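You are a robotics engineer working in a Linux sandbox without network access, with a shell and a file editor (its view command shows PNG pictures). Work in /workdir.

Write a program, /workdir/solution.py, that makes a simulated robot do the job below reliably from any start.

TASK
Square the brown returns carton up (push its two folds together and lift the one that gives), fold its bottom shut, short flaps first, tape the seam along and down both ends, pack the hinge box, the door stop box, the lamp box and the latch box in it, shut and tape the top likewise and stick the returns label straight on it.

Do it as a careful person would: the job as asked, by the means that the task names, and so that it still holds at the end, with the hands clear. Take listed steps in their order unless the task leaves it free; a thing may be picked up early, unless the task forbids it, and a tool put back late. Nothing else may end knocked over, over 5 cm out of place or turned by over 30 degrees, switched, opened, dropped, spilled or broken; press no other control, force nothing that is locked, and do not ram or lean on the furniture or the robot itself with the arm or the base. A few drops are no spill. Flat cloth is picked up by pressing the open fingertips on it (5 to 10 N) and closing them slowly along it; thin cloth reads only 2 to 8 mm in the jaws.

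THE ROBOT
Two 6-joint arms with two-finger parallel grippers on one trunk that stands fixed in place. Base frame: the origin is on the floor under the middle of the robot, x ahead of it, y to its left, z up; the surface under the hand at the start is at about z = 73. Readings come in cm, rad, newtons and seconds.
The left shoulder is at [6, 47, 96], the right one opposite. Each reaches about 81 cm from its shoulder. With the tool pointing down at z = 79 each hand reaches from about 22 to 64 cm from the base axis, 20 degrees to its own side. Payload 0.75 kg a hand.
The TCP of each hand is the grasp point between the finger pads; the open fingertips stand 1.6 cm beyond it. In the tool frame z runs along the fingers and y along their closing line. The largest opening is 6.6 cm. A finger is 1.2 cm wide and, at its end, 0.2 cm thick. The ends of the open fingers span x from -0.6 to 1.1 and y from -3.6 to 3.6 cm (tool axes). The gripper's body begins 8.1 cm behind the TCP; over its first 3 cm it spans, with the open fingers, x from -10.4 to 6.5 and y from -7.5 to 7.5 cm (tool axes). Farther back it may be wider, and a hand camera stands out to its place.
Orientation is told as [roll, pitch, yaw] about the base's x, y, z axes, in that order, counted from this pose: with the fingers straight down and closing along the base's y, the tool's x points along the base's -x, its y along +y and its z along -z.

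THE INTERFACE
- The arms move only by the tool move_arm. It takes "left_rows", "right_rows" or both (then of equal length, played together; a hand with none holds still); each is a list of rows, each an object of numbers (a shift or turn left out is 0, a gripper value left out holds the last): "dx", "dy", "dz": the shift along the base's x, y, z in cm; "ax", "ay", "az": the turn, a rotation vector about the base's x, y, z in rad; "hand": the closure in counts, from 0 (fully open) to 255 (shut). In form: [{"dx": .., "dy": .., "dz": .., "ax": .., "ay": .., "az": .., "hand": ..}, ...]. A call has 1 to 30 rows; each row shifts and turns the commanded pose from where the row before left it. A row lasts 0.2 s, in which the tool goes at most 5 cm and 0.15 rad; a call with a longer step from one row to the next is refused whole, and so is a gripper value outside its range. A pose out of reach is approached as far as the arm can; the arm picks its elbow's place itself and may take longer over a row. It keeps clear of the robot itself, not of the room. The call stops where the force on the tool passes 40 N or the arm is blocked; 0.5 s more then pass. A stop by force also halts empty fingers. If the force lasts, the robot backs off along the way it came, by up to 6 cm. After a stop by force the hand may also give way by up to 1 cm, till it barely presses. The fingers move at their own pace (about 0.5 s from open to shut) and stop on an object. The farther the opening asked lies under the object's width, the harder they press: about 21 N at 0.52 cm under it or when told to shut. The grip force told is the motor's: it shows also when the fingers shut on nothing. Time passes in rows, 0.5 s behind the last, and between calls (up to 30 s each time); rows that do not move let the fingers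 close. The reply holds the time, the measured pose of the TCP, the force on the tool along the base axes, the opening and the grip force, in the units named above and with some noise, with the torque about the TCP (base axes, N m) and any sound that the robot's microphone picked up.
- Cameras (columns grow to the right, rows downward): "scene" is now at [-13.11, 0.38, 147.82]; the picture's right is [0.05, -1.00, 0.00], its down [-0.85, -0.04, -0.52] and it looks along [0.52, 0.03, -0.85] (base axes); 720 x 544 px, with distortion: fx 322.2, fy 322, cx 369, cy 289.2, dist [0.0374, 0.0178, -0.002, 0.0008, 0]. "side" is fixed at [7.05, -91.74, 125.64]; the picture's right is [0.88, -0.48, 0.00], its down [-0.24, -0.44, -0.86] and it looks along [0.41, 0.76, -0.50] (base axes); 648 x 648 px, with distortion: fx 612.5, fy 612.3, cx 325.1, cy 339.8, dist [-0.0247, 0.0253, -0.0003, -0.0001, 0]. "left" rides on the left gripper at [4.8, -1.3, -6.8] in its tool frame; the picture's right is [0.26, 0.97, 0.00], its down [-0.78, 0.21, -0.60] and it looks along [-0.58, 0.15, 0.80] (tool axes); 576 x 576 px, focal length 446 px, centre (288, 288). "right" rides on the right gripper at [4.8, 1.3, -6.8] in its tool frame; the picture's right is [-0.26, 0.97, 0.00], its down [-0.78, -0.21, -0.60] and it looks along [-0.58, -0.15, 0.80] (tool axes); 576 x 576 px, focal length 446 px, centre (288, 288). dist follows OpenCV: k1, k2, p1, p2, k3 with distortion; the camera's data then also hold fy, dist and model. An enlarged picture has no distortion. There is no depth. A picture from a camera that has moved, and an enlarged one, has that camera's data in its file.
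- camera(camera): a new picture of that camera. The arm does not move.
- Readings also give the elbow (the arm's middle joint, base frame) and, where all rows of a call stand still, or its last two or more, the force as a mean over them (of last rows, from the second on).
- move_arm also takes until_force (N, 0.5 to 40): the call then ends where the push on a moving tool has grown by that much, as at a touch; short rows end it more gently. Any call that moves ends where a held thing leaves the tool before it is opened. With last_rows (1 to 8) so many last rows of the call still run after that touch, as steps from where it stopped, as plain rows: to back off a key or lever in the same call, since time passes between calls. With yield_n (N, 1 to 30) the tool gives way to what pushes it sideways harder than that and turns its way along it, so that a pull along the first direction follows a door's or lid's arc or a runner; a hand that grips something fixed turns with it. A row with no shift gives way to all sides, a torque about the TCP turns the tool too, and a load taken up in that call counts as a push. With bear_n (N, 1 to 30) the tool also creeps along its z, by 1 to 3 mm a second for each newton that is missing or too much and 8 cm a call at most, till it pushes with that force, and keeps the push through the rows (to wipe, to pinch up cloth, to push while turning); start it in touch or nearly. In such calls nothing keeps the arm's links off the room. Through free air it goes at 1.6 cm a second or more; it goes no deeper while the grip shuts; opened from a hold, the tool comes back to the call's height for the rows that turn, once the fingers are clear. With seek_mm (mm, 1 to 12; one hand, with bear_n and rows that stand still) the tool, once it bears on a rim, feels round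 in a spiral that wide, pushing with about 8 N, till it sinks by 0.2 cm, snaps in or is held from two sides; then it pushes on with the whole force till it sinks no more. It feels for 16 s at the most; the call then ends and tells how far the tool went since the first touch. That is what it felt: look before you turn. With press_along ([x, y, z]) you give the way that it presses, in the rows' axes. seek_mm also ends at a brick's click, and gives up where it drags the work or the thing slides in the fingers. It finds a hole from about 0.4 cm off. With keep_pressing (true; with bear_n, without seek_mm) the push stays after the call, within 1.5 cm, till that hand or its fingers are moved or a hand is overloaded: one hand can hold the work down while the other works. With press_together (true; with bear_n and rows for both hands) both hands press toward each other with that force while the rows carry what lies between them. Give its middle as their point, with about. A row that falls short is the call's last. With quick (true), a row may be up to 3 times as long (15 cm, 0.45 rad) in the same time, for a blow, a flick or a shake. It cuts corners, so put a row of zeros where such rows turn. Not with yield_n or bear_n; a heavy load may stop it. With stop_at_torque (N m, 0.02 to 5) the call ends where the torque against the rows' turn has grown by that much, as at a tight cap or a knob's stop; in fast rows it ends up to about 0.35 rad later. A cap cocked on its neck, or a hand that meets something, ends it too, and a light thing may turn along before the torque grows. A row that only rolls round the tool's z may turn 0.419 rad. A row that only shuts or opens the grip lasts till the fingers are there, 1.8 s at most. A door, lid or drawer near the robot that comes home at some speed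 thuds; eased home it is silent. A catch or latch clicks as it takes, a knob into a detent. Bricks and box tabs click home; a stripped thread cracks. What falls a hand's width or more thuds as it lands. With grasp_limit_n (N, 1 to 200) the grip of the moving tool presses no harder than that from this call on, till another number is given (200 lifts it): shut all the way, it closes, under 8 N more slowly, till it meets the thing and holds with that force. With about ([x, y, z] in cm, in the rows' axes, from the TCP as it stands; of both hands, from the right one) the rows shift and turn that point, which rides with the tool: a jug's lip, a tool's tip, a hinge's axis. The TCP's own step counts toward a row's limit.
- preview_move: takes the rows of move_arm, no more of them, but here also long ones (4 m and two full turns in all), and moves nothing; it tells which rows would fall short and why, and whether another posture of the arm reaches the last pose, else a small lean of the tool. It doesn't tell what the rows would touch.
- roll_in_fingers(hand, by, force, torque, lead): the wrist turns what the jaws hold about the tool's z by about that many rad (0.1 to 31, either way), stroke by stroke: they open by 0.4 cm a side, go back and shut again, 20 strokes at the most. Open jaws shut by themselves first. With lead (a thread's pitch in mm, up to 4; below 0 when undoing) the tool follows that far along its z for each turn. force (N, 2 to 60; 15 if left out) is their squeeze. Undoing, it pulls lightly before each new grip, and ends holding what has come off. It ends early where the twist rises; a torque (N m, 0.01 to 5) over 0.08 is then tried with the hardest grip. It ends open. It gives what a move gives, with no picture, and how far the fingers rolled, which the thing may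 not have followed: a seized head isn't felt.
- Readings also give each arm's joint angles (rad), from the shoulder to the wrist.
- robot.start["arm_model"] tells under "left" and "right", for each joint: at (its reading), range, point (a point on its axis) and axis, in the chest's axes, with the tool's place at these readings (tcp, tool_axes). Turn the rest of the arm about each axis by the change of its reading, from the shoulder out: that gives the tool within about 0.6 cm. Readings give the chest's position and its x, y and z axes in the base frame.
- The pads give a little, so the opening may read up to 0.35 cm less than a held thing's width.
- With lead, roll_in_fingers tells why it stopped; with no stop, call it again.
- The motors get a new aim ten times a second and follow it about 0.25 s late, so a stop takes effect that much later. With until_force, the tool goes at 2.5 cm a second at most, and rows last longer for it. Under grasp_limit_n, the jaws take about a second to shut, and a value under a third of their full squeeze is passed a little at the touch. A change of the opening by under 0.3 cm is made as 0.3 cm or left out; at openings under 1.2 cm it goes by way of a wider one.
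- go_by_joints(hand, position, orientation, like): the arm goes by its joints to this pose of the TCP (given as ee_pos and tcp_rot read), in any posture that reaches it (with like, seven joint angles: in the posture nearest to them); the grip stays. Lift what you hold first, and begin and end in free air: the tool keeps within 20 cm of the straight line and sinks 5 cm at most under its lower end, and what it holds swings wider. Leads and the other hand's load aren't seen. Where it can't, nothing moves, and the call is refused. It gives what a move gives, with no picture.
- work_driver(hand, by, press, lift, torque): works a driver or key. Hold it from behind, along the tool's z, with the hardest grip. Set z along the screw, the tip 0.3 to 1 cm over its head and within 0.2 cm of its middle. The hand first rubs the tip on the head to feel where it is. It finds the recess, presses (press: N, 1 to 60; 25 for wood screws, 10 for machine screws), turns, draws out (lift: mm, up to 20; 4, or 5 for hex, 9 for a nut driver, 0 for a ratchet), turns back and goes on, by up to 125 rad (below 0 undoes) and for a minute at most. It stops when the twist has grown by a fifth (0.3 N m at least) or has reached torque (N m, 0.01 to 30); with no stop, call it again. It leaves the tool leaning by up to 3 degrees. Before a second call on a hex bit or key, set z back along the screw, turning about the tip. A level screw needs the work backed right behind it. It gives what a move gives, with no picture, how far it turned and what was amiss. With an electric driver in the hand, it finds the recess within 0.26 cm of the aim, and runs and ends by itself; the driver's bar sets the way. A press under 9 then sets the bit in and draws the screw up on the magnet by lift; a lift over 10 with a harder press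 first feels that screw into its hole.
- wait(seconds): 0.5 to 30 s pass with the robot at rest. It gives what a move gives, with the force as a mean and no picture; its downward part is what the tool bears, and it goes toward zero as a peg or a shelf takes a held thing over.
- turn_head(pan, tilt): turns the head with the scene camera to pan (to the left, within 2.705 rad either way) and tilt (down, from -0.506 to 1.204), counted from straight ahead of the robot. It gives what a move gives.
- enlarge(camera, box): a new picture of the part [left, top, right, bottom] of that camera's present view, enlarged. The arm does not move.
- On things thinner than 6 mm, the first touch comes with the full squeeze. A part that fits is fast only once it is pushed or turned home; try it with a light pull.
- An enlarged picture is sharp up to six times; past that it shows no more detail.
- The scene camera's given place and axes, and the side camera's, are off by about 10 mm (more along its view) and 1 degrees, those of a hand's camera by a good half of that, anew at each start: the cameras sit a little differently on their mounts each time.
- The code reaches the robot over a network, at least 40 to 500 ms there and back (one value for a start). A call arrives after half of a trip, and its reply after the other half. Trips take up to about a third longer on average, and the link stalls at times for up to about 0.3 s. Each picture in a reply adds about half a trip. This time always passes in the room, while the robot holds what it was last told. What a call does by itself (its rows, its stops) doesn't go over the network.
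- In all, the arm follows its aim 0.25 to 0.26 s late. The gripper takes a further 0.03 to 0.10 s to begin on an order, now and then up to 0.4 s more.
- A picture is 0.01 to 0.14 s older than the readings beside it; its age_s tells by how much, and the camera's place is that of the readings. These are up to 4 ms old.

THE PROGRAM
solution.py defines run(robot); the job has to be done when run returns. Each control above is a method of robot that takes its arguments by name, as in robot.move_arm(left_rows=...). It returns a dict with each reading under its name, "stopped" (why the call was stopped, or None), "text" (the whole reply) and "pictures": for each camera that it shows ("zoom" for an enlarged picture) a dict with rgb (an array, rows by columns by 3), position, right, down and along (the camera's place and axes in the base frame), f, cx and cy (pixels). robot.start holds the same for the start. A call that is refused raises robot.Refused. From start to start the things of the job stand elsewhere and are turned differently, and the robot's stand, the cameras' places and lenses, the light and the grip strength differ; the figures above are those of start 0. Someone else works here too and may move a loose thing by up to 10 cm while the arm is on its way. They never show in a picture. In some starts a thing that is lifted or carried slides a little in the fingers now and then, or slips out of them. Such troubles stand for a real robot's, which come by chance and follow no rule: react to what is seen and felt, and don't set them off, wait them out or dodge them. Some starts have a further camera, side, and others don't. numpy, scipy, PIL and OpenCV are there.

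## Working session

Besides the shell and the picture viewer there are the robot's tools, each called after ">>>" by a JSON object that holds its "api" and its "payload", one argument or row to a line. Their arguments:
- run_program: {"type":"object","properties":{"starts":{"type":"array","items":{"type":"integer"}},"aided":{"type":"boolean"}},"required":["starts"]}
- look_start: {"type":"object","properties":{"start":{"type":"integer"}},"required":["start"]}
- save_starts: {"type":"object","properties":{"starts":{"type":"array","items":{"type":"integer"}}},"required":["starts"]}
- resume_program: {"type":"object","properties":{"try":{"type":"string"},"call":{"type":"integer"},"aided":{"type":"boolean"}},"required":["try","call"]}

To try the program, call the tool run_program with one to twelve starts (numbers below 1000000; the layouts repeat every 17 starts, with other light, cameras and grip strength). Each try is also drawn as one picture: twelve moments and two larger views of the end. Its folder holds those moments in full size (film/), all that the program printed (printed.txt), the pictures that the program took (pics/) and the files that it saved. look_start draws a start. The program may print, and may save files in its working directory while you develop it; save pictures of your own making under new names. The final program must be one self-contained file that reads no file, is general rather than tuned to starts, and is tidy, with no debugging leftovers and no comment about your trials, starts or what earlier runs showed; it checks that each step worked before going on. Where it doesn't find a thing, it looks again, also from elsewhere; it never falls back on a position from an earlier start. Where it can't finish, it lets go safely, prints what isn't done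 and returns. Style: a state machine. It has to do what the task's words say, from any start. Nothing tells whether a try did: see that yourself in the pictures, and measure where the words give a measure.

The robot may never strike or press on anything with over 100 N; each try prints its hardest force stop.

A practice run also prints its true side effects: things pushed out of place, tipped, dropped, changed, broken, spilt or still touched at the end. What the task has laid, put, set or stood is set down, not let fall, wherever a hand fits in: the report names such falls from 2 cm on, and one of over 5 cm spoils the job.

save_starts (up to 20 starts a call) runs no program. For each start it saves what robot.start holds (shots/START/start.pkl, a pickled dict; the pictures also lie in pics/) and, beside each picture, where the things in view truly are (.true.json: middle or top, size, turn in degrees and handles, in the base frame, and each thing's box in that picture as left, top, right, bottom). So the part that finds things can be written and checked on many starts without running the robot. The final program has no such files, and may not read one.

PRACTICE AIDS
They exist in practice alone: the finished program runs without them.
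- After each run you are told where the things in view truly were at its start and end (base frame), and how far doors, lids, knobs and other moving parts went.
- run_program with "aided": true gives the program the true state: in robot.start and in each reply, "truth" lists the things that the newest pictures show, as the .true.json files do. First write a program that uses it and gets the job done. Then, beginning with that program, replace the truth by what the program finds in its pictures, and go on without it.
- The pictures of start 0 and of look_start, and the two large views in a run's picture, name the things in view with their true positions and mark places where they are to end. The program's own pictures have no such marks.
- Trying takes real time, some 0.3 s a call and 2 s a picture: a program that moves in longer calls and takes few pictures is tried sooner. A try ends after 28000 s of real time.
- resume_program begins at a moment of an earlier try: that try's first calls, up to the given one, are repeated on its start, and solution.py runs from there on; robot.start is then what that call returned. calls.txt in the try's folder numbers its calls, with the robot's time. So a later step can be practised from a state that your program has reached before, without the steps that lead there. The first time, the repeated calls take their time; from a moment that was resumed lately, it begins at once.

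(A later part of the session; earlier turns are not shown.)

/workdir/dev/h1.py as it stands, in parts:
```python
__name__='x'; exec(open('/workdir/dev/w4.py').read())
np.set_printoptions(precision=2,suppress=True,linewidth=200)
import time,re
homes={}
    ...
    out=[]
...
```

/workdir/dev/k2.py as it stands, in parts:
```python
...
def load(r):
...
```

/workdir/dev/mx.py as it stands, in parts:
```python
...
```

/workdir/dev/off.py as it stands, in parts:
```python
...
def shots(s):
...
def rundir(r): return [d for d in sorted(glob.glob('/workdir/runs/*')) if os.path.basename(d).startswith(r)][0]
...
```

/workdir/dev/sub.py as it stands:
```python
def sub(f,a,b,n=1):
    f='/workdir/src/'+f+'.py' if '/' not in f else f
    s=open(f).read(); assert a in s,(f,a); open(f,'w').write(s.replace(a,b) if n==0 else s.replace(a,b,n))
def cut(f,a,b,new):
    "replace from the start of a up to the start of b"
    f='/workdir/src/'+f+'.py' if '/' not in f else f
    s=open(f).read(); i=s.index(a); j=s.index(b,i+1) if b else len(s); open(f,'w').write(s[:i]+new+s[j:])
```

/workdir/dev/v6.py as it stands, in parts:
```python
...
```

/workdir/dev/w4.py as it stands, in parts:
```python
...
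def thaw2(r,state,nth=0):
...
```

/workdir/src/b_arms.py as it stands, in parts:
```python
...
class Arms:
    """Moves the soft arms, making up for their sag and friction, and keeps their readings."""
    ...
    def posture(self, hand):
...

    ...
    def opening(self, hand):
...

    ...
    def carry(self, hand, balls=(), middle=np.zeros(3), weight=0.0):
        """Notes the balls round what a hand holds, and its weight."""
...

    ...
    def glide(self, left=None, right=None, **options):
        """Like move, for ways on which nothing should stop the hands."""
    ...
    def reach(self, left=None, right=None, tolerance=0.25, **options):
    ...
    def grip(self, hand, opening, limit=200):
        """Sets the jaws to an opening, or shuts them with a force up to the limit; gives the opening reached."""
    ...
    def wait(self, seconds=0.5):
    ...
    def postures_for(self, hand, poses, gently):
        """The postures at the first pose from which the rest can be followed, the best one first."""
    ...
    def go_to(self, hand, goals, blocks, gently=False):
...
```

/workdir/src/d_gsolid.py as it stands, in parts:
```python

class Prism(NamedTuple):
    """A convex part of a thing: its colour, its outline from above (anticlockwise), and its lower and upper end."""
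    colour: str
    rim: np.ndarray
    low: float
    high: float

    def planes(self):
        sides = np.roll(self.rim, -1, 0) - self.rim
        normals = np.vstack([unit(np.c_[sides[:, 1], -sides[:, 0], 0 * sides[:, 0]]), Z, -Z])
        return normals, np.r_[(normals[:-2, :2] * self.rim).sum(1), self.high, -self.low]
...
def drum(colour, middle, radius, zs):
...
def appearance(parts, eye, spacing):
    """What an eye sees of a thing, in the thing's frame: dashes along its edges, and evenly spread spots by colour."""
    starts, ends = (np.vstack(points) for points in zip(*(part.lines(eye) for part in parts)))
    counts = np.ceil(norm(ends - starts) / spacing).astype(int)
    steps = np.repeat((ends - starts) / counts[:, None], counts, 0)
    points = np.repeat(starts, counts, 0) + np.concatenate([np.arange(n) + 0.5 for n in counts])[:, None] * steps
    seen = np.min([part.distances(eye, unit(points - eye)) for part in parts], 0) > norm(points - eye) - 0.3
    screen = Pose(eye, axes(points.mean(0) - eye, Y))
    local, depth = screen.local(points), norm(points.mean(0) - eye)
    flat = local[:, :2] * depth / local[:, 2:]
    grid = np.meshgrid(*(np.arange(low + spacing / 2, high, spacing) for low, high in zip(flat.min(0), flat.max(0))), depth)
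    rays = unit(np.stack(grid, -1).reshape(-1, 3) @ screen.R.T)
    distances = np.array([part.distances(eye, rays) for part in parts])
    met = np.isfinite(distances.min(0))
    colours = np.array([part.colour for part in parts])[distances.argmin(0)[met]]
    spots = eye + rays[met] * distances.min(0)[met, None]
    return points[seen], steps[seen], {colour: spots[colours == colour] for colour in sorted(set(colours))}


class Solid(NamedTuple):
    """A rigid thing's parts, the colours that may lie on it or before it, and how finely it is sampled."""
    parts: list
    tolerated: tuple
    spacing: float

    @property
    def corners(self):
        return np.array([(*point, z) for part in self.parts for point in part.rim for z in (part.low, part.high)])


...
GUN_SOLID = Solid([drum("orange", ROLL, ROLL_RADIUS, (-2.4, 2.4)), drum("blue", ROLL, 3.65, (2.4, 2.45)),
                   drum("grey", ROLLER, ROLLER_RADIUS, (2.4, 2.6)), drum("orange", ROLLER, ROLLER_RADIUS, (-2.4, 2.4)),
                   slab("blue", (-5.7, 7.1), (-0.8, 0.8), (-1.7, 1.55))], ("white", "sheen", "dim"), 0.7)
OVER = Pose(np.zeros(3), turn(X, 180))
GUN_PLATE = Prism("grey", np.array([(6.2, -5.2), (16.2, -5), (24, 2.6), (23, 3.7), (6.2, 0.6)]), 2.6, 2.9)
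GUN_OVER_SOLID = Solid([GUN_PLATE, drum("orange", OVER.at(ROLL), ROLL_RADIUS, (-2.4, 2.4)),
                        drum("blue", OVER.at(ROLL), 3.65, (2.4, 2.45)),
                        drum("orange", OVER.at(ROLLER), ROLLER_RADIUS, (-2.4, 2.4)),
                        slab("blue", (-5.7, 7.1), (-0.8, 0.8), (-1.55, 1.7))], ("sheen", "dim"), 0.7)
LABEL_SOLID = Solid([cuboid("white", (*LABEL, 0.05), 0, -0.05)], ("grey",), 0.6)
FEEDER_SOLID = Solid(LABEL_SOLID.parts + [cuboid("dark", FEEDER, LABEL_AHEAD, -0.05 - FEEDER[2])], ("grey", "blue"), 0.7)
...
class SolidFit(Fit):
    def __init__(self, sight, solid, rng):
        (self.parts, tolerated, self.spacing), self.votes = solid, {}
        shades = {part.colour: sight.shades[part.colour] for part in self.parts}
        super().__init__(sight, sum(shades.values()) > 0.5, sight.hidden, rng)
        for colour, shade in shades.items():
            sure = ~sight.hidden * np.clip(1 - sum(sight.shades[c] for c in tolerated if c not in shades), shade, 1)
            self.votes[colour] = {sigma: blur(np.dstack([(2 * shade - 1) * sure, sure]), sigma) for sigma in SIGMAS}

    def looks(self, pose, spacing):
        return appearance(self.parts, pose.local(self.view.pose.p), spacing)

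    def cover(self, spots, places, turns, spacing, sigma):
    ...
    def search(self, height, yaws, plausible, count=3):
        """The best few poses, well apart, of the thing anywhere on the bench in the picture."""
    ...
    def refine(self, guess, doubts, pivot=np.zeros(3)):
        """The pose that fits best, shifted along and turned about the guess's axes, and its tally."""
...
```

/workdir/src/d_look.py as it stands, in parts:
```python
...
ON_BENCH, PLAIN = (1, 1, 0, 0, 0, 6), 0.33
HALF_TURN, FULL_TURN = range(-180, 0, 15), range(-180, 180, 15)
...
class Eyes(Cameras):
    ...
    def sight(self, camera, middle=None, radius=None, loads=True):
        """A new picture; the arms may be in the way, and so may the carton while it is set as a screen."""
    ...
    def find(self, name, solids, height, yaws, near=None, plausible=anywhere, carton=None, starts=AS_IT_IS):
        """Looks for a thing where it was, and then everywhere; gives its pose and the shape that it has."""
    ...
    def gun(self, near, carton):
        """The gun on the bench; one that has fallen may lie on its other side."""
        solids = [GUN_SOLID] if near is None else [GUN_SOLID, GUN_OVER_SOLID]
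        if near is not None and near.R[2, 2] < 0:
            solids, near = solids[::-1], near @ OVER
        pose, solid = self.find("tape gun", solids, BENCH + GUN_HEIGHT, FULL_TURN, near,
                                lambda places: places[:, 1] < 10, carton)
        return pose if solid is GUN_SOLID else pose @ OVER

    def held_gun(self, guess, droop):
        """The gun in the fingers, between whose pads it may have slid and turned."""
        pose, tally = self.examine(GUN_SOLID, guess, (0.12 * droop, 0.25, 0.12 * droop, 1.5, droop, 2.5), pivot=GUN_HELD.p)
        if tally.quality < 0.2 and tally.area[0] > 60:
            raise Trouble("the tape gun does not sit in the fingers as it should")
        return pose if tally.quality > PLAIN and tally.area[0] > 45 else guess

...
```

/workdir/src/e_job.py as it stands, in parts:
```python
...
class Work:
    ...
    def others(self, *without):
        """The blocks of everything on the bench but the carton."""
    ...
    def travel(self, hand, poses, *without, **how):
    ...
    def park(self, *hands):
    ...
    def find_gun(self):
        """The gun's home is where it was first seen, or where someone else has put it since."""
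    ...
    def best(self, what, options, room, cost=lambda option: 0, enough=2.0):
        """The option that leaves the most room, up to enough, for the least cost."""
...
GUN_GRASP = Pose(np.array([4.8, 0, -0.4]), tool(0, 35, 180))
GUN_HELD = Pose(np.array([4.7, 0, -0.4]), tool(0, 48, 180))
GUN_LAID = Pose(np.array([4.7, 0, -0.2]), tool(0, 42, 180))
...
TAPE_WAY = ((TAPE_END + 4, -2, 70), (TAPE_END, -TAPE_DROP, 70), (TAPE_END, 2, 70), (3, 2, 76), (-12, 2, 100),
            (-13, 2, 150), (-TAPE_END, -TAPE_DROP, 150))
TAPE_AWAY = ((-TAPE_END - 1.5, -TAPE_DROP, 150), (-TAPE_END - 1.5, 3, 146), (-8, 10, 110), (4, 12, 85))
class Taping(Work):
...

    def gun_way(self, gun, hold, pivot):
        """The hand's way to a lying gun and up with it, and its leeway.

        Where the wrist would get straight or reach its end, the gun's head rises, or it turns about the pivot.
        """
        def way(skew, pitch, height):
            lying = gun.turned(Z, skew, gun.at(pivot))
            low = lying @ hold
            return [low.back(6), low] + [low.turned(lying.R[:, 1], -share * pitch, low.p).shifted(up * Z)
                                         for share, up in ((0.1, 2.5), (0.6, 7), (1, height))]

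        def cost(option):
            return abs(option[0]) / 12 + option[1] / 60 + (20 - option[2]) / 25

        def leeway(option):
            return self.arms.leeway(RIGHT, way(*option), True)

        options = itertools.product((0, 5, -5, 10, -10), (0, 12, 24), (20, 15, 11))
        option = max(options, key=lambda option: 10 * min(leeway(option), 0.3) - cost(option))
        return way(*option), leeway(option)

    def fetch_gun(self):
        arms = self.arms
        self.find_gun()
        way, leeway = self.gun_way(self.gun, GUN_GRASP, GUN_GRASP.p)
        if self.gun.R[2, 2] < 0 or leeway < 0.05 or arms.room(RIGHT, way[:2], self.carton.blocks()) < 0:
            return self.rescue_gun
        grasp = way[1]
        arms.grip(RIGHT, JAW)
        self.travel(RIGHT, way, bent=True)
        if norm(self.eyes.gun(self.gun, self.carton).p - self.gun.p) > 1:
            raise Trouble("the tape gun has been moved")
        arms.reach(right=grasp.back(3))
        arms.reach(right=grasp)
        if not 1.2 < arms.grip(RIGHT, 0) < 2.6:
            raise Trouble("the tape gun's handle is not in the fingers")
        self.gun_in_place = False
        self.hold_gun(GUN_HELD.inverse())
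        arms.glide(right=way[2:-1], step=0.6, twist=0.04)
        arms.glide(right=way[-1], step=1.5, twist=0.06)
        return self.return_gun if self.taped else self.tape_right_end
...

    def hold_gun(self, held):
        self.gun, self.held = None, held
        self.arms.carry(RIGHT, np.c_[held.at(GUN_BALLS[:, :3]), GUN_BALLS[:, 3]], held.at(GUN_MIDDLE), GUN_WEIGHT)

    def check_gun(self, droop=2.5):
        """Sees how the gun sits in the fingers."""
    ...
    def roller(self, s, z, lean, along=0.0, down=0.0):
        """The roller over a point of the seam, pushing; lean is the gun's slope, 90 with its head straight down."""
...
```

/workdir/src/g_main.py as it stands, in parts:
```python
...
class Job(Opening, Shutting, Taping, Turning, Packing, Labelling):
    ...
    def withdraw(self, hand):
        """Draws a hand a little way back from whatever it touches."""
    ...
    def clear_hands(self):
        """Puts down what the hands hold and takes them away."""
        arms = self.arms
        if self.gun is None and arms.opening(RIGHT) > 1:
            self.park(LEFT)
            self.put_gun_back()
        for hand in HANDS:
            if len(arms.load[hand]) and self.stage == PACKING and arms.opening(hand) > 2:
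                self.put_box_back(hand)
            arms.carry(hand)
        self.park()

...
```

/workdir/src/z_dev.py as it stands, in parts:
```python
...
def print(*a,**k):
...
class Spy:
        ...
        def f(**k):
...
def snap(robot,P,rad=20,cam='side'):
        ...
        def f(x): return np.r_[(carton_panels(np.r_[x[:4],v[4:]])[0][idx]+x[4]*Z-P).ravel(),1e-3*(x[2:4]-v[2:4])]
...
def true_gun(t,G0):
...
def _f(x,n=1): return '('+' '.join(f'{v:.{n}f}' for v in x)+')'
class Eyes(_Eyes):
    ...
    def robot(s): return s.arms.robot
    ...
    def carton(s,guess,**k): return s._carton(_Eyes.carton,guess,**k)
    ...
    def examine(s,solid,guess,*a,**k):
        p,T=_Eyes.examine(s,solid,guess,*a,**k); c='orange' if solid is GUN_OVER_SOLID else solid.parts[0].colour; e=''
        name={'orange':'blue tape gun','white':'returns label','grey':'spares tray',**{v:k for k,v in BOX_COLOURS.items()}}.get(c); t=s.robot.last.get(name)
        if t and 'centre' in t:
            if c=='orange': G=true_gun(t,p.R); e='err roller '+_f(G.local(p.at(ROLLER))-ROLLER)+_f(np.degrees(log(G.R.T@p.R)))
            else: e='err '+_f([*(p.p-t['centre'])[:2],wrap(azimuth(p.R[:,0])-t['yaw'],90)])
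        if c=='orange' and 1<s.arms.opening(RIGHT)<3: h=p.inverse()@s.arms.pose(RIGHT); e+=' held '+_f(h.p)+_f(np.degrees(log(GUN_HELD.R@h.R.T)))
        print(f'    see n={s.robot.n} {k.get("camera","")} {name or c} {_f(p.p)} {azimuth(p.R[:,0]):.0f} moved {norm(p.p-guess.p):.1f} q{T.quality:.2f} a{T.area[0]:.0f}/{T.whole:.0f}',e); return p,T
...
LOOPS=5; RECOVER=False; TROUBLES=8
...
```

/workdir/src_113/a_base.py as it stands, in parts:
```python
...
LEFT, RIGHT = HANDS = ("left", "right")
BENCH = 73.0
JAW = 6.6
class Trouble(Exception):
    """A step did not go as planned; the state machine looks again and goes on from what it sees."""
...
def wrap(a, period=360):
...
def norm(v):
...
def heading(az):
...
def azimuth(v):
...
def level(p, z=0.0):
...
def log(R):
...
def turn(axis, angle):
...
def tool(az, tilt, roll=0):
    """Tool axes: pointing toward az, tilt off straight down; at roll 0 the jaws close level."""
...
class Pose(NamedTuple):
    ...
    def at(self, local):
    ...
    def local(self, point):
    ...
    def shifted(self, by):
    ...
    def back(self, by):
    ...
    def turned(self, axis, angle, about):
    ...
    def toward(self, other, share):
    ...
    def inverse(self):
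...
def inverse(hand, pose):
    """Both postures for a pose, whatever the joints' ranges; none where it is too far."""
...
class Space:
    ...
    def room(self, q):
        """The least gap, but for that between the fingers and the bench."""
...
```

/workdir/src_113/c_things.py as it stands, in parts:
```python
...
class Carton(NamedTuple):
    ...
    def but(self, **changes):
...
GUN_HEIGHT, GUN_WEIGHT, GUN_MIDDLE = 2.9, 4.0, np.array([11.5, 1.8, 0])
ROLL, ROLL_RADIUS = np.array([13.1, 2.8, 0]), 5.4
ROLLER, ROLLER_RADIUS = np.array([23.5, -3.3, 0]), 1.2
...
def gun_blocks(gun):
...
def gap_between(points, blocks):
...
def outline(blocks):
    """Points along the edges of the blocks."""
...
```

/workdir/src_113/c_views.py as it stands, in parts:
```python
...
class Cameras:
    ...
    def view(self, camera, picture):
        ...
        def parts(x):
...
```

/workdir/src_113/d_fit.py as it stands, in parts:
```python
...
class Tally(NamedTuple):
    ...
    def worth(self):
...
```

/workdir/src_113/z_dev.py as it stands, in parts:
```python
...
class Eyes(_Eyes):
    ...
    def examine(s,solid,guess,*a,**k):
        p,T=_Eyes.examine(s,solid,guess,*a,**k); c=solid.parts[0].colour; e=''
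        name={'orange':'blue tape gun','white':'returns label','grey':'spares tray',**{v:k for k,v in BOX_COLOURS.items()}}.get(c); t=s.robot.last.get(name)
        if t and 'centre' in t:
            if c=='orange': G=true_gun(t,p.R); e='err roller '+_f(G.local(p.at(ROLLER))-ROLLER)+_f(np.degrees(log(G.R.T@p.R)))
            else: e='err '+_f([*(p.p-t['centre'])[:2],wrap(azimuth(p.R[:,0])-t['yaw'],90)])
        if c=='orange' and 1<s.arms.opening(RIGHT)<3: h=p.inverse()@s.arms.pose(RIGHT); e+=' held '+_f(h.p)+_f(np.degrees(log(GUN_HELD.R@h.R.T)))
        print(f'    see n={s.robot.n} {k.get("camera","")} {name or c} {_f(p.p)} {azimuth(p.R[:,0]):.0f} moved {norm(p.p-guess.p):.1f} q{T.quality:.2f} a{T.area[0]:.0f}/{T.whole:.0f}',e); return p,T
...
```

```bash
cd /workdir && python3 - <<'E'
exec(open('dev/sub.py').read())
sub('d_gsolid','''    """A rigid thing's parts, the colours that may lie on it or before it, and how finely it is sampled."""
    parts: list
    tolerated: tuple
    spacing: float

    @property
    def corners(self):
        return np.array([(*point, z) for part in self.parts for point in part.rim for z in (part.low, part.high)])
''','''    """A rigid thing's parts, the colours that may lie on it or before it, how finely it is sampled, and how it rests."""
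    parts: list
    tolerated: tuple
    spacing: float
    rest: Pose = Pose(np.zeros(3), np.eye(3))

    @property
    def corners(self):
        return self.rest.at([(*point, z) for part in self.parts for point in part.rim for z in (part.low, part.high)])
''')
cut('d_gsolid','OVER = Pose(','LABEL_SOLID =','''GUN_UNDERSIDE = [Prism(SHINY, np.array([(6.2, -0.6), (23, -3.7), (24, -2.6), (16.2, 5), (6.2, 5.2)]), -2.9, -2.6),
                 drum("blue", ROLL, 3.65, (-2.45, -2.4))]
FALLEN_GUNS = [Solid(GUN_SOLID.parts + GUN_UNDERSIDE, ("sheen", "dim"), 0.7, Pose(up * Z, turn(Y, -pitch) @ turn(X, roll)))
               for up, pitch, roll in ((-0.8, 4, 180), (0.3, 21.5, -90), (-1.2, 7, 90))]
''')
sub('d_gsolid','''

class Prism(NamedTuple):''','''

SHINY = "any colour"


class Prism(NamedTuple):''')
sub('d_gsolid',"for colour in sorted(set(colours))}","for colour in sorted(set(colours) - {SHINY})}")
sub('d_gsolid','''        (self.parts, tolerated, self.spacing), self.votes = solid, {}
        shades = {part.colour: sight.shades[part.colour] for part in self.parts}
''','''        (self.parts, tolerated, self.spacing, self.rest), self.votes = solid, {}
        shades = {part.colour: sight.shades[part.colour] for part in self.parts if part.colour != SHINY}
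''')
sub('d_gsolid','''        return appearance(self.parts, pose.local(self.view.pose.p), spacing)
''','''        points, steps, spots = appearance(self.parts, (pose @ self.rest).local(self.view.pose.p), spacing)
        return self.rest.at(points), steps @ self.rest.R.T, {colour: self.rest.at(spots[colour]) for colour in spots}
''')
cut('d_look','''        """The gun on the bench; one that''','    def held_gun','''        """The gun on the bench; one that has fallen may lie on its other side or stand on an edge."""
        solids = [GUN_SOLID]
        if near is not None:
            solids = sorted(solids + FALLEN_GUNS, key=lambda solid: -solid.rest.R[2] @ near.R[2])
            near = near @ solids[0].rest.inverse()
        pose, solid = self.find("tape gun", solids, BENCH + GUN_HEIGHT, FULL_TURN, near,
                                lambda places: places[:, 1] < 10, carton)
        return pose @ solid.rest

''')
sub('z_dev',"c='orange' if solid is GUN_OVER_SOLID else solid.parts[0].colour; e=''","c=solid.parts[0].colour; e=''")
sub('z_dev',"G=true_gun(t,p.R); e='err roller '+_f(G.local(p.at(ROLLER))-ROLLER)+_f(np.degrees(log(G.R.T@p.R)))","q=p@solid.rest; G=true_gun(t,q.R); e='err roller '+_f(G.local(q.at(ROLLER))-ROLLER)+_f(np.degrees(log(G.R.T@q.R)))+f' up{q.R[2]}'")
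cut('e_job','    def gun_way(self','    def hold_gun(self','''    def gun_way(self, gun, hold, pivot):
        """The hand's way to a lying gun and up with it, and its leeway.

        Where the wrist would get straight or reach its end, the gun's head rises, or it turns about the pivot.
        """
        def way(skew, pitch):
            lying = gun.turned(Z, skew, gun.at(pivot))
            low = lying @ hold
            lifted = [low.turned(lying.R[:, 1], -share * pitch, low.p).shifted(up * Z)
                      for share, up in ((0.1, 2.5), (0.6, 7), (1, 12))]
            return [low.back(3).shifted(3 * Z), low] + lifted

        def leeway(option):
            return self.arms.leeway(RIGHT, way(*option), True)

        option = max(itertools.product((0, 5, -5, 10, -10), (0, 12, 24)),
                     key=lambda option: 10 * min(leeway(option), 0.3) - abs(option[0]) / 12 - option[1] / 60)
        return way(*option), leeway(option)

    def fetch_gun(self):
        arms = self.arms
        self.find_gun()
        way, leeway = self.gun_way(self.gun, GUN_GRASP, GUN_GRASP.p)
        if self.gun.R[2, 2] < 0.9 or leeway < 0.05 or arms.room(RIGHT, way[:2], self.carton.blocks()) < 0:
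            return self.rescue_gun
        arms.grip(RIGHT, JAW)
        self.travel(RIGHT, way, bent=True)
        self.take_handle([way[1].back(3), way[1]])
        self.hold_gun(GUN_HELD.inverse())
        arms.glide(right=way[2:-1], step=0.6, twist=0.04)
        arms.glide(right=way[-1], step=1.5, twist=0.06)
        return self.return_gun if self.taped else self.tape_right_end

    def take_handle(self, poses, squeeze=200):
        if norm(self.eyes.gun(self.gun, self.carton).p - self.gun.p) > 1:
            raise Trouble("the tape gun has been moved")
        for pose in poses:
            self.arms.reach(right=pose)
        if not 1.2 < self.arms.grip(RIGHT, 0, squeeze) < (2.6 if abs(self.gun.R[2, 2]) > 0.5 else 4.8):
            raise Trouble("the tape gun's handle is not in the fingers")
        self.gun_in_place = False

    def dragging_way(self, goal, tilt, roll):
        """The hand's way as it draws a lying gun to a goal by its handle."""
        hold = Pose(GUN_GRASP.p - 2 * X, tool(0, tilt, roll))
        return [self.gun.toward(goal, share) @ hold for share in np.linspace(0, 1, 5)]

    def tipping_way(self, goal, tilt, roll):
        """The hand's way as it tips a gun that stands on an edge toward its underside."""
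        under = -self.gun.R[:, 2]
        hold = Pose(self.gun.at(2 * X) + 0.3 * Z, tool(azimuth(self.gun.R[:, 0]), tilt, roll))
        edge = level(hold.p, BENCH) + GUN_HEIGHT * under
        return [hold.turned(np.cross(Z, under), 48 * share, edge).shifted(share * Z) for share in np.linspace(0, 1, 4)]

    def turning_way(self, goal, tilt, roll):
        """The hand's way as it lifts a gun by its handle's end till it hangs, and lays it down on its other side."""
        az, ahead = azimuth(self.gun.R[:, 0]), azimuth(goal.R[:, 0])
        end = Pose(self.gun.at(-2.5 * X) + 0.2 * Z, tool(az, tilt, roll))
        over = [Pose(level(goal.at(12 * X), BENCH + 32), tool(az + share * wrap(ahead - az - 180), 0, roll))
                for share in np.linspace(0, 1, 5)]
        down = [Pose(goal.at((along, 0, up)), tool(ahead, slant, roll + 180))
                for along, up, slant in ((12, 28, 42), (6, 20, 42), (0, 10, 35), (-2.5, -0.2, 25))]
        return [end, end.shifted(2 * heading(az) + 14 * Z)] + over + down

    def rescue_gun(self):
        """Brings a fallen gun to where it can be taken, with its roll upward."""
        arms, home, up = self.arms, self.gun_home, self.gun.R[2, 2]
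        way_to = self.turning_way if up < -0.5 else self.tipping_way if up < 0.5 else self.dragging_way
        blocks = self.others("gun") + self.carton.blocks()
        goals = [home.turned(Z, yaw, home.at(GUN_MIDDLE)).shifted(np.array([x, y, 0]))
                 for x in (-2, -5) for y in (0, -4, 4) for yaw in (0, 20, -20, 40, 60)]
        goals = [goal for goal in goals if gap_between(outline(gun_blocks(goal)), blocks) > 1.5
                 and arms.leeway(RIGHT, [(goal @ GUN_GRASP).back(4), goal @ GUN_GRASP], True) > 0.1]

        def poses(option):
            way = way_to(*option)
            return [way[0].back(6)] + way + [way[-1].back(7)]

        way = poses(self.best("bring the tape gun back", list(itertools.product(goals, (10, -15, 30), (0, 180))),
                              lambda option: arms.room(RIGHT, poses(option), blocks, 4),
                              lambda option: norm(option[0].p - home.p) / 10 + abs(option[1] - 10) / 50, 1.5))
        arms.grip(RIGHT, JAW)
        self.travel(RIGHT, way)
        self.take_handle([way[1].back(3), way[1]], 11 if up < -0.5 else 200)
        arms.glide(right=way[2:-1], step=1.2, twist=0.07)
        arms.grip(RIGHT, JAW)
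        arms.glide(right=way[-1], step=1)
        self.gun = home
        self.park(RIGHT)
        return self.see_gun_back if self.taped else self.fetch_gun

''')
sub('g_main',"if self.gun is None and arms.opening(RIGHT) > 1:","if self.gun is None and len(arms.load[RIGHT]) and arms.opening(RIGHT) > 1:")
E
python3 dev/names.py; sed -n 76,125p src/a_base.py; sed -n 1,60p src/c_views.py | grep -n "def \|class " ; grep -n "def close_up" -A22 src/c_views.py; cat dev/x13.py | head -30
```

```text
undefined set() {'_replace'}
unused ['run']
long [] 2832
def tool(az, tilt, roll=0):
    """Tool axes: pointing toward az, tilt off straight down; at roll 0 the jaws close level."""
    return axes(sin(tilt) * heading(az) - cos(tilt) * Z, heading(az + 90)) @ turn(Z, roll)


class Pose(NamedTuple):
    p: np.ndarray
    R: np.ndarray

    def at(self, local):
        return self.p + np.asarray(local, float) @ self.R.T

    def local(self, point):
        return (np.asarray(point, float) - self.p) @ self.R

    def shifted(self, by):
        return Pose(self.p + by, self.R)

    def back(self, by):
        return self.shifted(-by * self.R[:, 2])

    def turned(self, axis, angle, about):
        R = turn(axis, angle)
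        return Pose(about + R @ (self.p - about), R @ self.R)

    def toward(self, other, share):
        return Pose(self.p + share * (other.p - self.p), exp(share * log(other.R @ self.R.T)) @ self.R)

    def __matmul__(self, other):
        return Pose(self.at(other.p), self.R @ other.R)

    def inverse(self):
        return Pose(-self.p @ self.R, self.R.T)


def placing(local, point, R):
    """The pose with axes R whose local point lies at the given one."""
    return Pose(np.asarray(point, float) - R @ np.asarray(local, float), R)


def tip(point, R, side=0, opening=JAW):
    """The pose with the fingertips' middle, or with one fingertip, at a point."""
    return placing((0, side * opening / 2, 1.6), point, R)


# ---------------------------------------------------------------- arm model

SHOULDER_AS_TOLD = {LEFT: np.array([6, 47, 96.0]), RIGHT: np.array([6, -47, 96.0])}
SHOULDER = dict(SHOULDER_AS_TOLD)
MIRROR = {LEFT: np.array([-1, 1, 1, -1, 1, -1]), RIGHT: np.ones(6)}
15:def nudge(x):
19:class View(NamedTuple):
26:    def pixels(self, points):
30:    def on_level(self, pixels, z):
36:    def shows(self, pixels, margin=0):
40:def hues(rgb):
46:def blur(image, sigma):
50:def sample(image, pixels):
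56:def bench_tint(views):
130:    def close_up(self, middle, radius):
131-        """The head's enlarged picture of a ball round a point."""
132-        half = self.lens.f * radius / self.lens.pose.local(middle)[2] * np.array([1.32, 1])
133-        box = np.clip(self.lens.pixels(middle) + np.outer([-1, 1], half), 0, self.size).astype(int)
134-        if (box[1] - box[0]).min() < 20:
135-            box = np.array([(0, 0), self.size])
136-        return self.view("scene", self.arms.robot.enlarge(camera="scene", box=box.ravel().tolist())["pictures"]["zoom"])
137-
138-    def calibrate(self):
139-        """Each hand's camera looks at the bench from several postures; all pictures then have to agree on its grain."""
140-        arms, sightings = self.arms, []
141-        self.turn_head(*HEAD)
142-        tiles = [self.close_up((x, y, BENCH), 16) for x in (36, 62) for y in (-44, -15, 14, 43)]
143-        marks = [grain_marks(tile) for tile in tiles]
144-        places = np.concatenate([tile.on_level(pixels, BENCH) for tile, (pixels, _) in zip(tiles, marks)])
145-        _, once = np.unique((places[:, :2] / 0.3).round(), axis=0, return_index=True)
146-        places, known = places[once], np.concatenate([descriptors for _, descriptors in marks])[once]
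147-        self.tints["scene"] = bench_tint(tiles)
148-        for hand in HANDS:
149-            views = []
150-            for q in SURVEY_POSTURES[hand]:
151-                arms.go_to(hand, [np.array(q, float)], UNSEEN)
152-                arms.wait()
exec(open('/workdir/dev/x4.py').read().split("for r,n,k in")[0])
r='104_start24'; j=thaw2(r,'hand_over',0); v,a,e=at(r,67); e.card=j.eyes.card; t=time.time()
b=e.box('hinge box',j.boxes['hinge box'],j.tray,j.carton,j.gun); print(b.pose.p,time.time()-t); j.boxes['hinge box']=b
def leant(box,lean,*how):
    g=j.box_grasp(box,*how); return g.turned(box.pose.R[:,0],lean,g.p)
box=j.boxes[j.due]; R=[]
for o in itertools.product(HANDS,(0,9,-9,16,-16),(0,180),(22,10,0,36,50),(0,1,-1)):
    R.append((j.grasp_room(o[0],leant(box,*o[1:])),o))
R.sort(key=lambda r:-r[0])
names=[n for n in j.boxes if n!=j.due]+['tray','board','feeder','label']
for r,o in R[:8]:
    g=leant(box,*o[1:]); print(round(r,2),o,[f'{j.arms.room(o[0],[g.shifted(8*Z),g],[b],j.box_opening()):.1f}' for n,b in zip(names,j.others(j.due))])
```

```bash
cd /workdir && sed -n 1,14p dev/x4.py | cut -c1-260; cat > dev/h3.py <<'E'
__name__='x'; exec(open('/workdir/dev/x4.py').read().split("for r,n,k in")[0])
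import time
np.set_printoptions(precision=1,suppress=True,linewidth=200)
r,n0,n1=sys.argv[1],int(sys.argv[2]),int(sys.argv[3])
j=thaw2(r,'drag_flat',0)
for s in pk(rundir(r)+'/shots.pkl'):
    n=s['n']
    if not n0<=n<=n1 or s['call']!='enlarge' or s['args']['camera']!='scene': continue
    t=[t for t in s['truth'] or [] if 'gun' in t['name']]
    if not t: continue
    v,a,e=at(r,n); e.card=j.eyes.card; t0=time.time()
    sight=e.sight('scene',(45,-52,BENCH),29); out=[]
    for k,solid in enumerate([GUN_SOLID]+FALLEN_GUNS):
        fit=SolidFit(sight,solid,e.rng)
        out+=[(*fit.refine(p,ON_BENCH,solid.corners.mean(0)),k) for p in fit.search(BENCH+GUN_HEIGHT,FULL_TURN,lambda p:p[:,1]<10)]
    out.sort(key=lambda f:-f[1].worth[0])
    print(r,n,'true',t[0]['handles'][0],t[0]['yaw'],t[0]['tilt'],'|',*[f'k{k} {p.p[:2]} {azimuth(p.R[:,0]):.0f} w{T.worth[0]:.0f} q{T.quality:.2f} a{T.area[0]:.0f}/{T.whole:.0f};' for p,T,k in out[:3]],f'{time.time()-t0:.0f}s',flush=True)
E
(python3 dev/h3.py 114_start8 168 171 & python3 dev/h3.py 114_start9 123 126 & python3 dev/h3.py 114_start2 123 126 & python3 dev/h3.py 114_start4 120 123 & python3 dev/h3.py 114_start11 121 132 & python3 dev/h3.py 114_start5 125 128 & python3 dev/h3.py 114_start7 166 170 & python3 dev/h3.py 114_start0 165 175; wait) 2>&1 | cut -c1-250
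```

```text
exec(open('/workdir/dev/v6.py').read())
exec(open('/workdir/dev/w4.py').read().split("if __name__")[0].split('\n',1)[1])
def at(r,n):
    f,s=[(f,s) for f,s in runpics(rundir(r),('scene','left','right')) if s['n']==n][0]
    return replay(r,f,s)
for r,n,k in (('099_start2',626,1),('099_start8',1040,-5)):
    v,a,e=at(r,n); j=thaw2(r,'recover',k); e.card=j.eyes.card; t=time.time()
    print(r,j.stage,cs_(j.carton)); c=e.carton_anyhow(j.carton,(0,) if j.stage>=TOP else (0,90,-90,180),j.stage in(BOTTOM,TOP)); print('  ->',cs_(c),round(time.time()-t,1))
j=thaw2('099_start2','recover',1)
for n,f in ((633,lambda e:e.gun(j.gun,j.carton)),(653,lambda e:e.box('latch box',j.boxes['latch box'],j.tray,j.carton,j.gun).pose),(654,lambda e:e.tray(j.tray)),(655,lambda e:e.label(j.label,j.carton)),(623,lambda e:e.box_below(LEFT,'latch box',j.boxes['latch 
    v,a,e=at('099_start2',n); e.card=j.eyes.card; t=time.time()
    try: print(n,f(e).p,round(time.time()-t,1))
    except Trouble as x: print(n,x,round(time.time()-t,1))
print(j.gun.p)
114_start9 123 true [34.4, -49.7, 75.2] 31.0 174 | k1 [ 34.6 -50.2] 32 w47 q0.56 a77/100; k1 [ 34.6 -50.2] 32 w47 q0.56 a77/100; k1 [ 34.2 -50.4] -155 w12 q0.36 a49/99; 8s
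114_start4 120 true [29.0, -73.3, 76.2] 61.0 90 | k2 [ 29.  -73.3] 61 w101 q0.71 a124/145; k2 [ 28.9 -73.3] 61 w101 q0.71 a124/145; k2 [ 29.  -73.3] 62 w101 q0.71 a124/145; 10s
114_start0 165 true [29.7, -80.2, 74.1] 120.0 90 | k3 [ 29.6 -79.6] 120 w41 q0.89 a50/75; k3 [ 29.6 -79.6] 120 w41 q0.89 a50/75; k3 [ 29.6 -79.6] 120 w41 q0.89 a50/75; 8s
114_start7 169 true [42.2, -56.2, 75.5] 60.0 173 | k1 [ 42.3 -56.5] 57 w46 q0.51 a75/94; k0 [ 42.1 -56.2] 37 w5 q0.17 a74/154; k2 [ 21.7 -11.1] -118 w4 q-0.04 a0/105; 9s
114_start2 123 true [33.2, -46.2, 75.2] 24.0 175 | k1 [ 33.3 -46.2] 24 w47 q0.60 a75/96; k1 [ 33.1 -46.3] -160 w14 q0.41 a40/96; k1 [ 32.  -46.8] -163 w13 q0.40 a35/94; 9s
114_start8 168 true [44.5, -52.0, 76.2] 74.0 90 | k2 [ 44.7 -52.2] 75 w89 q0.62 a125/147; k2 [ 44.6 -52.2] 75 w89 q0.62 a126/147; k2 [ 44.6 -52.2] 75 w89 q0.62 a126/147; 9s
114_start5 126 true [48.2, -69.8, 75.1] 6.0 176 | k1 [ 48. -70.] 6 w50 q0.56 a90/99; k1 [ 48. -70.] 6 w50 q0.56 a90/99; k0 [ 48.2 -70.7] -16 w9 q0.23 a82/138; 9s
114_start11 122 true [30.7, -76.7, 75.0] 72.0 175 | k0 [ 29.8 -76.6] -109 w13 q0.31 a28/141; k0 [ 29.4 -78. ] -108 w12 q0.40 a24/141; k1 [ 30.7 -75.6] -116 w10 q0.07 a33/102; 9s
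114_start4 121 true [29.0, -73.3, 76.2] 61.0 90 | k3 [ 19.4 -41.7] -73 w0 q0.00 a0/125; k2 [ 19.3 -41.7] -88 w0 q-0.00 a0/115; k2 [ 19.2 -42.1] 117 w0 q0.00 a0/89; 9s
114_start9 124 true [34.4, -49.7, 75.2] 31.0 174 | k1 [ 34.6 -50. ] 31 w34 q0.55 a57/100; k0 [ 35.5 -49.1] -152 w16 q0.67 a22/154; k0 [ 38.2 -47.7] -152 w13 q0.51 a23/152; 9s
114_start0 166 true [29.7, -80.2, 74.1] 120.0 90 | k3 [ 20.  -41.6] -90 w0 q0.00 a0/137; k0 [ 19.8 -41.7] 104 w0 q0.00 a0/139; k0 [ 19.7 -41.7] -74 w0 q0.00 a0/138; 9s
114_start7 170 true [42.2, -56.2, 75.5] 60.0 173 | k2 [ 42.  -54.4] -135 w5 q0.37 a13/92; k3 [ 45.5 -51.6] -122 w2 q0.06 a20/157; k0 [ 41.1 -53.2] -164 w2 q0.15 a12/148; 9s
114_start2 124 true [33.2, -46.2, 75.2] 24.0 175 | k0 [ 34.4 -45.3] -158 w26 q0.73 a34/149; k0 [ 33.1 -45.7] -160 w24 q0.74 a30/151; k3 [ 34.5 -46.1] -160 w17 q0.47 a33/149; 10s
114_start5 127 true [48.2, -69.6, 75.1] 6.0 174 | k0 [ 20.  -41.6] -90 w0 q0.00 a0/143; k0 [ 20.  -37.5] -90 w0 q0.00 a0/144; k0 [ 19.8 -41.8] 119 w0 q0.00 a0/133; 9s
114_start8 169 true [44.5, -52.0, 76.2] 74.0 90 | k2 [ 44.7 -52.2] 75 w79 q0.60 a115/147; k2 [ 44.7 -52.2] 75 w79 q0.60 a115/147; k2 [ 44.7 -52.2] 75 w78 q0.59 a115/147; 9s
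114_start11 123 true [30.7, -76.7, 75.0] 72.0 175 | k3 [ 19.7 -41.7] -89 w0 q-0.00 a0/136; k0 [ 19.6 -41.7] -74 w0 q0.00 a0/137; k2 [ 19.2 -41.6] -88 w0 q-0.00 a0/115; 9s
114_start4 122 true [29.0, -73.3, 76.2] 61.0 90 | k3 [28.1 10.9] -173 w2 q0.14 a31/99; k1 [ 20.  -10.8] -75 w0 q0.00 a0/77; k0 [ 19.6 -11. ] -59 w-0 q0.00 a0/141; 6s
114_start9 125 true [34.4, -49.7, 75.2] 31.0 174 | k3 [ 19.8 -10.8] -89 w0 q-0.00 a0/144; k3 [19.5 -6.7] -89 w0 q-0.00 a0/142; k0 [ 19.7 -10.9] 104 w0 q-0.00 a0/143; 6s
114_start0 167 true [29.7, -80.2, 74.1] 120.0 90 | k3 [19.9 -8. ] -90 w0 q-0.00 a0/145; k0 [ 19.8 -12.7] 149 w0 q0.00 a0/124; k0 [ 20.  -12.2] 105 w0 q0.00 a0/142; 6s
114_start2 125 true [33.2, -46.2, 75.2] 24.0 175 | k3 [ 19.8 -10.8] -90 w0 q0.00 a0/145; k0 [ 19.5 -10.9] -74 w0 q0.00 a0/143; k3 [ 19.4 -11. ] 118 w0 q0.00 a0/110; 6s
114_start5 128 true [48.2, -69.6, 75.1] 6.0 176 | k1 [31.2  9.6] -165 w4 q0.33 a12/57; k2 [22.1 -8.8] -106 w4 q-0.03 a0/107; k2 [19.5  0.5] -103 w1 q-0.01 a0/105; 6s
114_start8 170 true [44.5, -52.0, 76.2] 74.0 90 | k0 [20.  -5.2] -90 w0 q-0.00 a0/144; k2 [ 19.4 -10.6] -103 w0 q-0.00 a0/107; k0 [ 19.9 -10.8] -90 w0 q-0.00 a0/144; 7s
114_start11 124 true [30.7, -76.7, 75.0] 72.0 175 | k0 [19.9 -6.7] -90 w0 q-0.04 a0/144; k3 [ 19.9 -10.8] -90 w0 q-0.00 a0/144; k0 [ 19.6 -10.9] -74 w-0 q-0.00 a0/145; 6s
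114_start4 123 true [29.0, -73.3, 76.2] 61.0 90 | k2 [ 28.9 -73.3] 61 w106 q0.77 a125/145; k2 [ 28.9 -73.3] 61 w106 q0.77 a125/145; k2 [ 28.9 -73.3] 61 w106 q0.77 a125/145; 6s
114_start9 126 true [34.4, -49.7, 75.2] 31.0 174 | k1 [ 34.6 -50.1] 32 w46 q0.53 a78/100; k1 [ 34.6 -50.2] 33 w46 q0.53 a78/100; k1 [ 33.5 -50.7] -159 w10 q0.32 a43/97; 7s
114_start0 171 true [29.7, -80.2, 74.1] 120.0 90 | k3 [ 29.7 -79.8] 120 w35 q0.73 a58/79; k3 [ 29.7 -79.8] 120 w34 q0.72 a59/81; k2 [ 30.2 -81. ] 119 w31 q0.46 a61/64; 6s
114_start2 126 true [33.2, -46.2, 75.2] 24.0 175 | k1 [ 33.3 -46.2] 24 w47 q0.59 a74/95; k1 [ 32.5 -46.5] -163 w13 q0.38 a35/92; k1 [ 30.5 -47.2] -165 w11 q0.37 a31/94; 6s
114_start11 125 true [30.7, -76.7, 75.0] 72.0 175 | k1 [ 30.3 -76.8] 72 w32 q0.33 a62/85; k1 [ 30.3 -76.8] 72 w32 q0.35 a62/85; k0 [ 55. -85.] -75 w0 q0.00 a0/124; 5s
114_start8 171 true [44.5, -52.0, 76.2] 74.0 90 | k2 [ 44.6 -52.2] 75 w96 q0.72 a125/147; k2 [ 44.6 -52.2] 75 w96 q0.73 a125/147; k2 [ 44.6 -52.2] 75 w96 q0.72 a125/147; 6s
114_start11 126 true [30.7, -76.7, 75.0] 72.0 175 | k1 [ 30.3 -76.8] 72 w30 q0.34 a61/85; k1 [ 30.3 -76.8] 72 w30 q0.34 a61/85; k0 [ 55. -85.] -75 w0 q0.00 a0/124; 2s
114_start0 172 true [29.7, -80.2, 74.1] 120.0 90 | k0 [ 52.2 -85. ] 180 w0 q0.00 a0/146; k1 [ 53.6 -85. ] -120 w0 q0.00 a0/112; k1 [ 56.4 -85. ] -75 w0 q0.00 a0/86; 3s
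114_start11 127 true [30.7, -76.7, 75.0] 72.0 175 | k1 [ 30.3 -76.8] 72 w30 q0.35 a61/85; k0 [ 53.4 -68.9] 123 w1 q0.12 a6/128; k3 [ 19.8 -55.6] 89 w0 q-0.00 a0/97; 2s
114_start11 131 true [30.7, -76.7, 75.0] 72.0 175 | k1 [ 30.3 -76.5] 72 w38 q0.29 a72/84; k0 [ 19.1 -78.6] 148 w0 q-0.24 a9/142; k1 [ 56.4 -85. ] -60 w0 q0.00 a0/74; 2s
114_start11 132 true [30.7, -76.7, 75.0] 72.0 175 | k3 [36.7  7.8] 90 w13 q0.59 a26/111; k3 [36.7  6.5] 80 w11 q0.38 a32/116; k1 [36.3  7.7] 76 w10 q0.37 a28/87; 2s
```

```bash
cd /workdir && cat > dev/h4.py <<'E'
__name__='x'; exec(open('/workdir/dev/w4.py').read())
np.set_printoptions(precision=1,suppress=True,linewidth=200)
import time
class Done(Exception): pass
C={'8':(2,44.5,-52,74),'4':(2,29,-73.3,61),'0':(3,29.7,-80.2,120),'9':(1,34.4,-49.7,31),'2':(1,33.2,-46.2,24),'5':(1,48.2,-69.8,6),'11':(1,30.7,-76.7,72),'7':(1,42.2,-56.2,60),'16':(0,70.7,-57.7,95),'13':(0,42,-75,79),'15':(1,40,-68,75),'6':(0,30,-72,-30)}
for s in sys.argv[1:]:
    k,x,y,yaw=C[s]; j=thaw2('114_start'+s,'drag_flat',0); j.carton=j.home.but(near=89,far=89,left=89,right=89)
    j.gun=Pose(np.array([x,y,BENCH+GUN_HEIGHT]),turn(Z,yaw))@([GUN_SOLID]+FALLEN_GUNS)[k].rest
    def tr(hand,way,*a,**k):
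        print(s,C[s],'from',way[1].p,'to',way[-2].p,'room',round(j.arms.room(RIGHT,way,j.others('gun')+j.carton.blocks(),4),1),'lee',round(j.arms.leeway(RIGHT,way),2),f'{time.time()-t:.0f}s',flush=True); raise Done
    j.travel=tr; j.arms.grip=lambda *a:0; t=time.time()
    if k==0: print(s,'direct leeway',j.gun_way(j.gun,GUN_GRASP,GUN_GRASP.p)[1])
    try: j.rescue_gun()
    except Done: pass
    except Trouble as e: print(s,C[s],e,f'{time.time()-t:.0f}s')
E
(python3 dev/h4.py 8 4 0 & python3 dev/h4.py 9 2 5 & python3 dev/h4.py 11 7 16 & python3 dev/h4.py 13 15 6; wait); python3 dev/h1.py | cut -c1-100
```

```text
13 direct leeway 0.3762311220268054
13 (0, 42, -75, 79) from [ 42.5 -72.3  75.5] to [ 38.5 -55.3  75.5] room 6.3 lee 0.39 0s
9 (1, 34.4, -49.7, 31) from [ 32.3 -51.   75.1] to [ 32.3 -58.8  75.7] room 5.0 lee 0.23 0s
11 (1, 30.7, -76.7, 72) from [ 29.9 -79.1  75.1] to [ 30.3 -69.3  75.7] room 5.7 lee 0.57 0s
15 (1, 40, -68, 75) from [ 39.4 -70.4  75.1] to [ 36.5 -64.3  75.7] room 5.8 lee 0.47 0s
6 direct leeway 0.317010039617137
6 (0, 30, -72, -30) from [ 32.4 -73.4  75.5] to [ 42.8 -49.9  75.5] room 5.7 lee 0.37 0s
7 (1, 42.2, -56.2, 60) from [ 41.  -58.4  75.1] to [ 34.7 -61.5  75.7] room 6.0 lee 0.37 0s
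8 (2, 44.5, -52, 74) from [ 45.  -50.2  77.2] to [ 49.  -51.3  79. ] room -0.2 lee -0.02 1s
2 (1, 33.2, -46.2, 24) from [ 30.9 -47.2  75.1] to [ 32.8 -59.8  75.7] room 4.0 lee 0.18 1s
16 direct leeway -1
16 (0, 70.7, -57.7, 95) there is no room to bring the tape gun back 0s
5 (1, 48.2, -69.8, 6) from [ 45.7 -70.1  75.1] to [ 35.8 -60.5  75.7] room 3.7 lee 0.38 0s
4 (2, 29, -73.3, 61) from [ 29.9 -71.7  77.2] to [ 33.5 -73.7  79. ] room 1.8 lee 0.15 0s
0 (3, 29.7, -80.2, 120) from [ 28.7 -78.5  75.2] to [ 26.4 -79.8  77.7] room 4.3 lee 0.46 0s
0 [ 35.  -69.2] 17 ['lee 0.56 skew 0 pitch 0 h 12', 'lee 0.64 skew 0 pitch 0 h 12'] 0.0s
1 [ 35.1 -60.3] 3 ['lee 0.33 skew 0 pitch -0 h 12', 'lee 0.41 skew 0 pitch -0 h 12'] 0.0s
2 [ 34.8 -55.6] 8 ['lee 0.30 skew -0 pitch -0 h 12', 'lee 0.38 skew 0 pitch -0 h 12'] 0.0s
3 [ 39.5 -69.1] 10 ['lee 0.47 skew 0 pitch 0 h 12', 'lee 0.57 skew 0 pitch 0 h 12'] 0.0s
4 [ 35.3 -62.3] 0 ['lee 0.33 skew -0 pitch 0 h 12', 'lee 0.41 skew 0 pitch 0 h 12'] 0.0s
5 [ 38.8 -59.8] 1 ['lee 0.27 skew 0 pitch 0 h 12', 'lee 0.33 skew -0 pitch 0 h 12'] 0.0s
6 [ 40.6 -51.3] 4 ['lee 0.27 skew 10 pitch 0 h 12', 'lee 0.40 skew 5 pitch 12 h 12'] 0.0s
7 [ 38.  -60.8] -3 ['lee 0.31 skew 5 pitch 0 h 12', 'lee 0.31 skew 0 pitch -0 h 12'] 0.0s
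8 [ 34.4 -47.2] 20 ['lee 0.32 skew 0 pitch 12 h 12', 'lee 0.33 skew 0 pitch -0 h 12'] 0.0s
9 [ 33.5 -54.9] 13 ['lee 0.35 skew 0 pitch 0 h 12', 'lee 0.38 skew 0 pitch 0 h 12'] 0.0s
10 [ 37.2 -58.5] 26 ['lee 0.49 skew 0 pitch 0 h 12', 'lee 0.61 skew 0 pitch 0 h 12'] 0.0s
11 [ 32.4 -68.5] 11 ['lee 0.52 skew 0 pitch -0 h 12', 'lee 0.64 skew 0 pitch -0 h 12'] 0.0s
12 [ 33.9 -67.3] 4 ['lee 0.44 skew 0 pitch 0 h 12', 'lee 0.55 skew 0 pitch 0 h 12'] 0.0s
13 [ 36.2 -57.1] 9 ['lee 0.33 skew 0 pitch 0 h 12', 'lee 0.41 skew -0 pitch 0 h 12'] 0.0s
14 [ 34.6 -59.2] 10 ['lee 0.39 skew 0 pitch 0 h 12', 'lee 0.49 skew 0 pitch 0 h 12'] 0.0s
15 [ 39.2 -63.6] 4 ['lee 0.35 skew 0 pitch 0 h 12', 'lee 0.44 skew 0 pitch 0 h 12'] 0.0s
16 [ 39.9 -49.3] 7 ['lee 0.29 skew 10 pitch 12 h 12', 'lee 0.41 skew 5 pitch 12 h 12'] 0.0s
```

```bash
cd /workdir && python3 - <<'E'
exec(open('dev/sub.py').read())
sub('e_job',"product(goals, (10, -15, 30), (0, 180))","product(goals, (10, -15, 30, 45), (0, 180))")
E
python3 dev/h4.py 8 4; cat > dev/cfg.py <<'E'
STOP=None; LOOPS=14; RECOVER=True; TROUBLES=10
def _chain(job,state,until,most=12):
    a=job.arms; bad=0
    for _ in range(most):
        if state.__name__ in until: return True
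        print(f'== {state.__name__} n={a.robot.n} t={a.robot.t}')
        if state.__name__=='rescue_gun':
            def gl(left=None,right=None,**k):
                if isinstance(right,list) and len(right)>8:
                    for part in (right[:2],right[2:6],right[6:7],right[7:8],right[8:]): Arms.glide(a,right=part,**k); snap(a.robot,a.pose(RIGHT).p-8*Z,24,'scene')
                else: Arms.glide(a,left,right,**k)
                if isinstance(right,list) and len(right)==3: snap(a.robot,a.pose(RIGHT).p,24,'scene')
            a.glide=gl
        try: state=state()
        except Trouble as t:
            print('TROUBLE',t); bad+=1
            if bad>2: return False
            job.withdraw(RIGHT)
            try: job.clear_hands()
            except Trouble as t: print('TROUBLE2',t)
            state=job.see_gun_back if job.taped else job.fetch_gun
        finally: a.__dict__.pop('glide',None)
def _probe(job):
    a=job.arms; job.carton=job.home.but(near=89,far=89,left=89,right=89)
    rng=np.random.default_rng(int(abs(job.gun.p[1])*1000))
    for k in range(4):
        job.taped=False; job.errands=0
        if not _chain(job,job.fetch_gun,('tape_right_end',)): raise Exception('no fetch')
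        job.travel(RIGHT,[job.roller(*s).pose for s in TAPE_WAY],gently=True)
        job.check_gun(8)
        a.glide(right=[job.roller(*s).pose for s in TAPE_AWAY[-1:]],step=3)
        job.taped=True
        if k==0: _chain(job,job.return_gun,('check_tape',)); continue
        way=job.gun_way(job.gun_home,GUN_LAID,GUN_MIDDLE)[0]
        share=rng.uniform(0.5,0.8); q0=a.posture(RIGHT); q1=sorted(a.postures_for(RIGHT,way[::-1],True),key=lambda q:q[4]<0)[0]
        a.go_to(RIGHT,[q0+share*(q1-q0)],job.others(),True)
        g=a.pose(RIGHT)@job.held; print('DROP',round(share,2),g.at(GUN_MIDDLE),g.R[:,0],g.R[:,2])
        a.grip(RIGHT,JAW); a.carry(RIGHT); a.wait(1); job.park(RIGHT)
        if not _chain(job,job.see_gun_back,('check_tape',)): raise Exception('no rescue')
        print('BACK',job.gun_in_place)
    raise Exception('end')
HOOK={'drag_flat':_probe}
E
python3 dev/mx.py
```

```text
8 (2, 44.5, -52, 74) from [ 45.  -50.2  77.2] to [ 49.  -51.3  79. ] room 0.9 lee 0.08 0s
4 (2, 29, -73.3, 61) from [ 29.9 -71.7  77.2] to [ 33.5 -73.7  79. ] room 1.8 lee 0.15 0s
```

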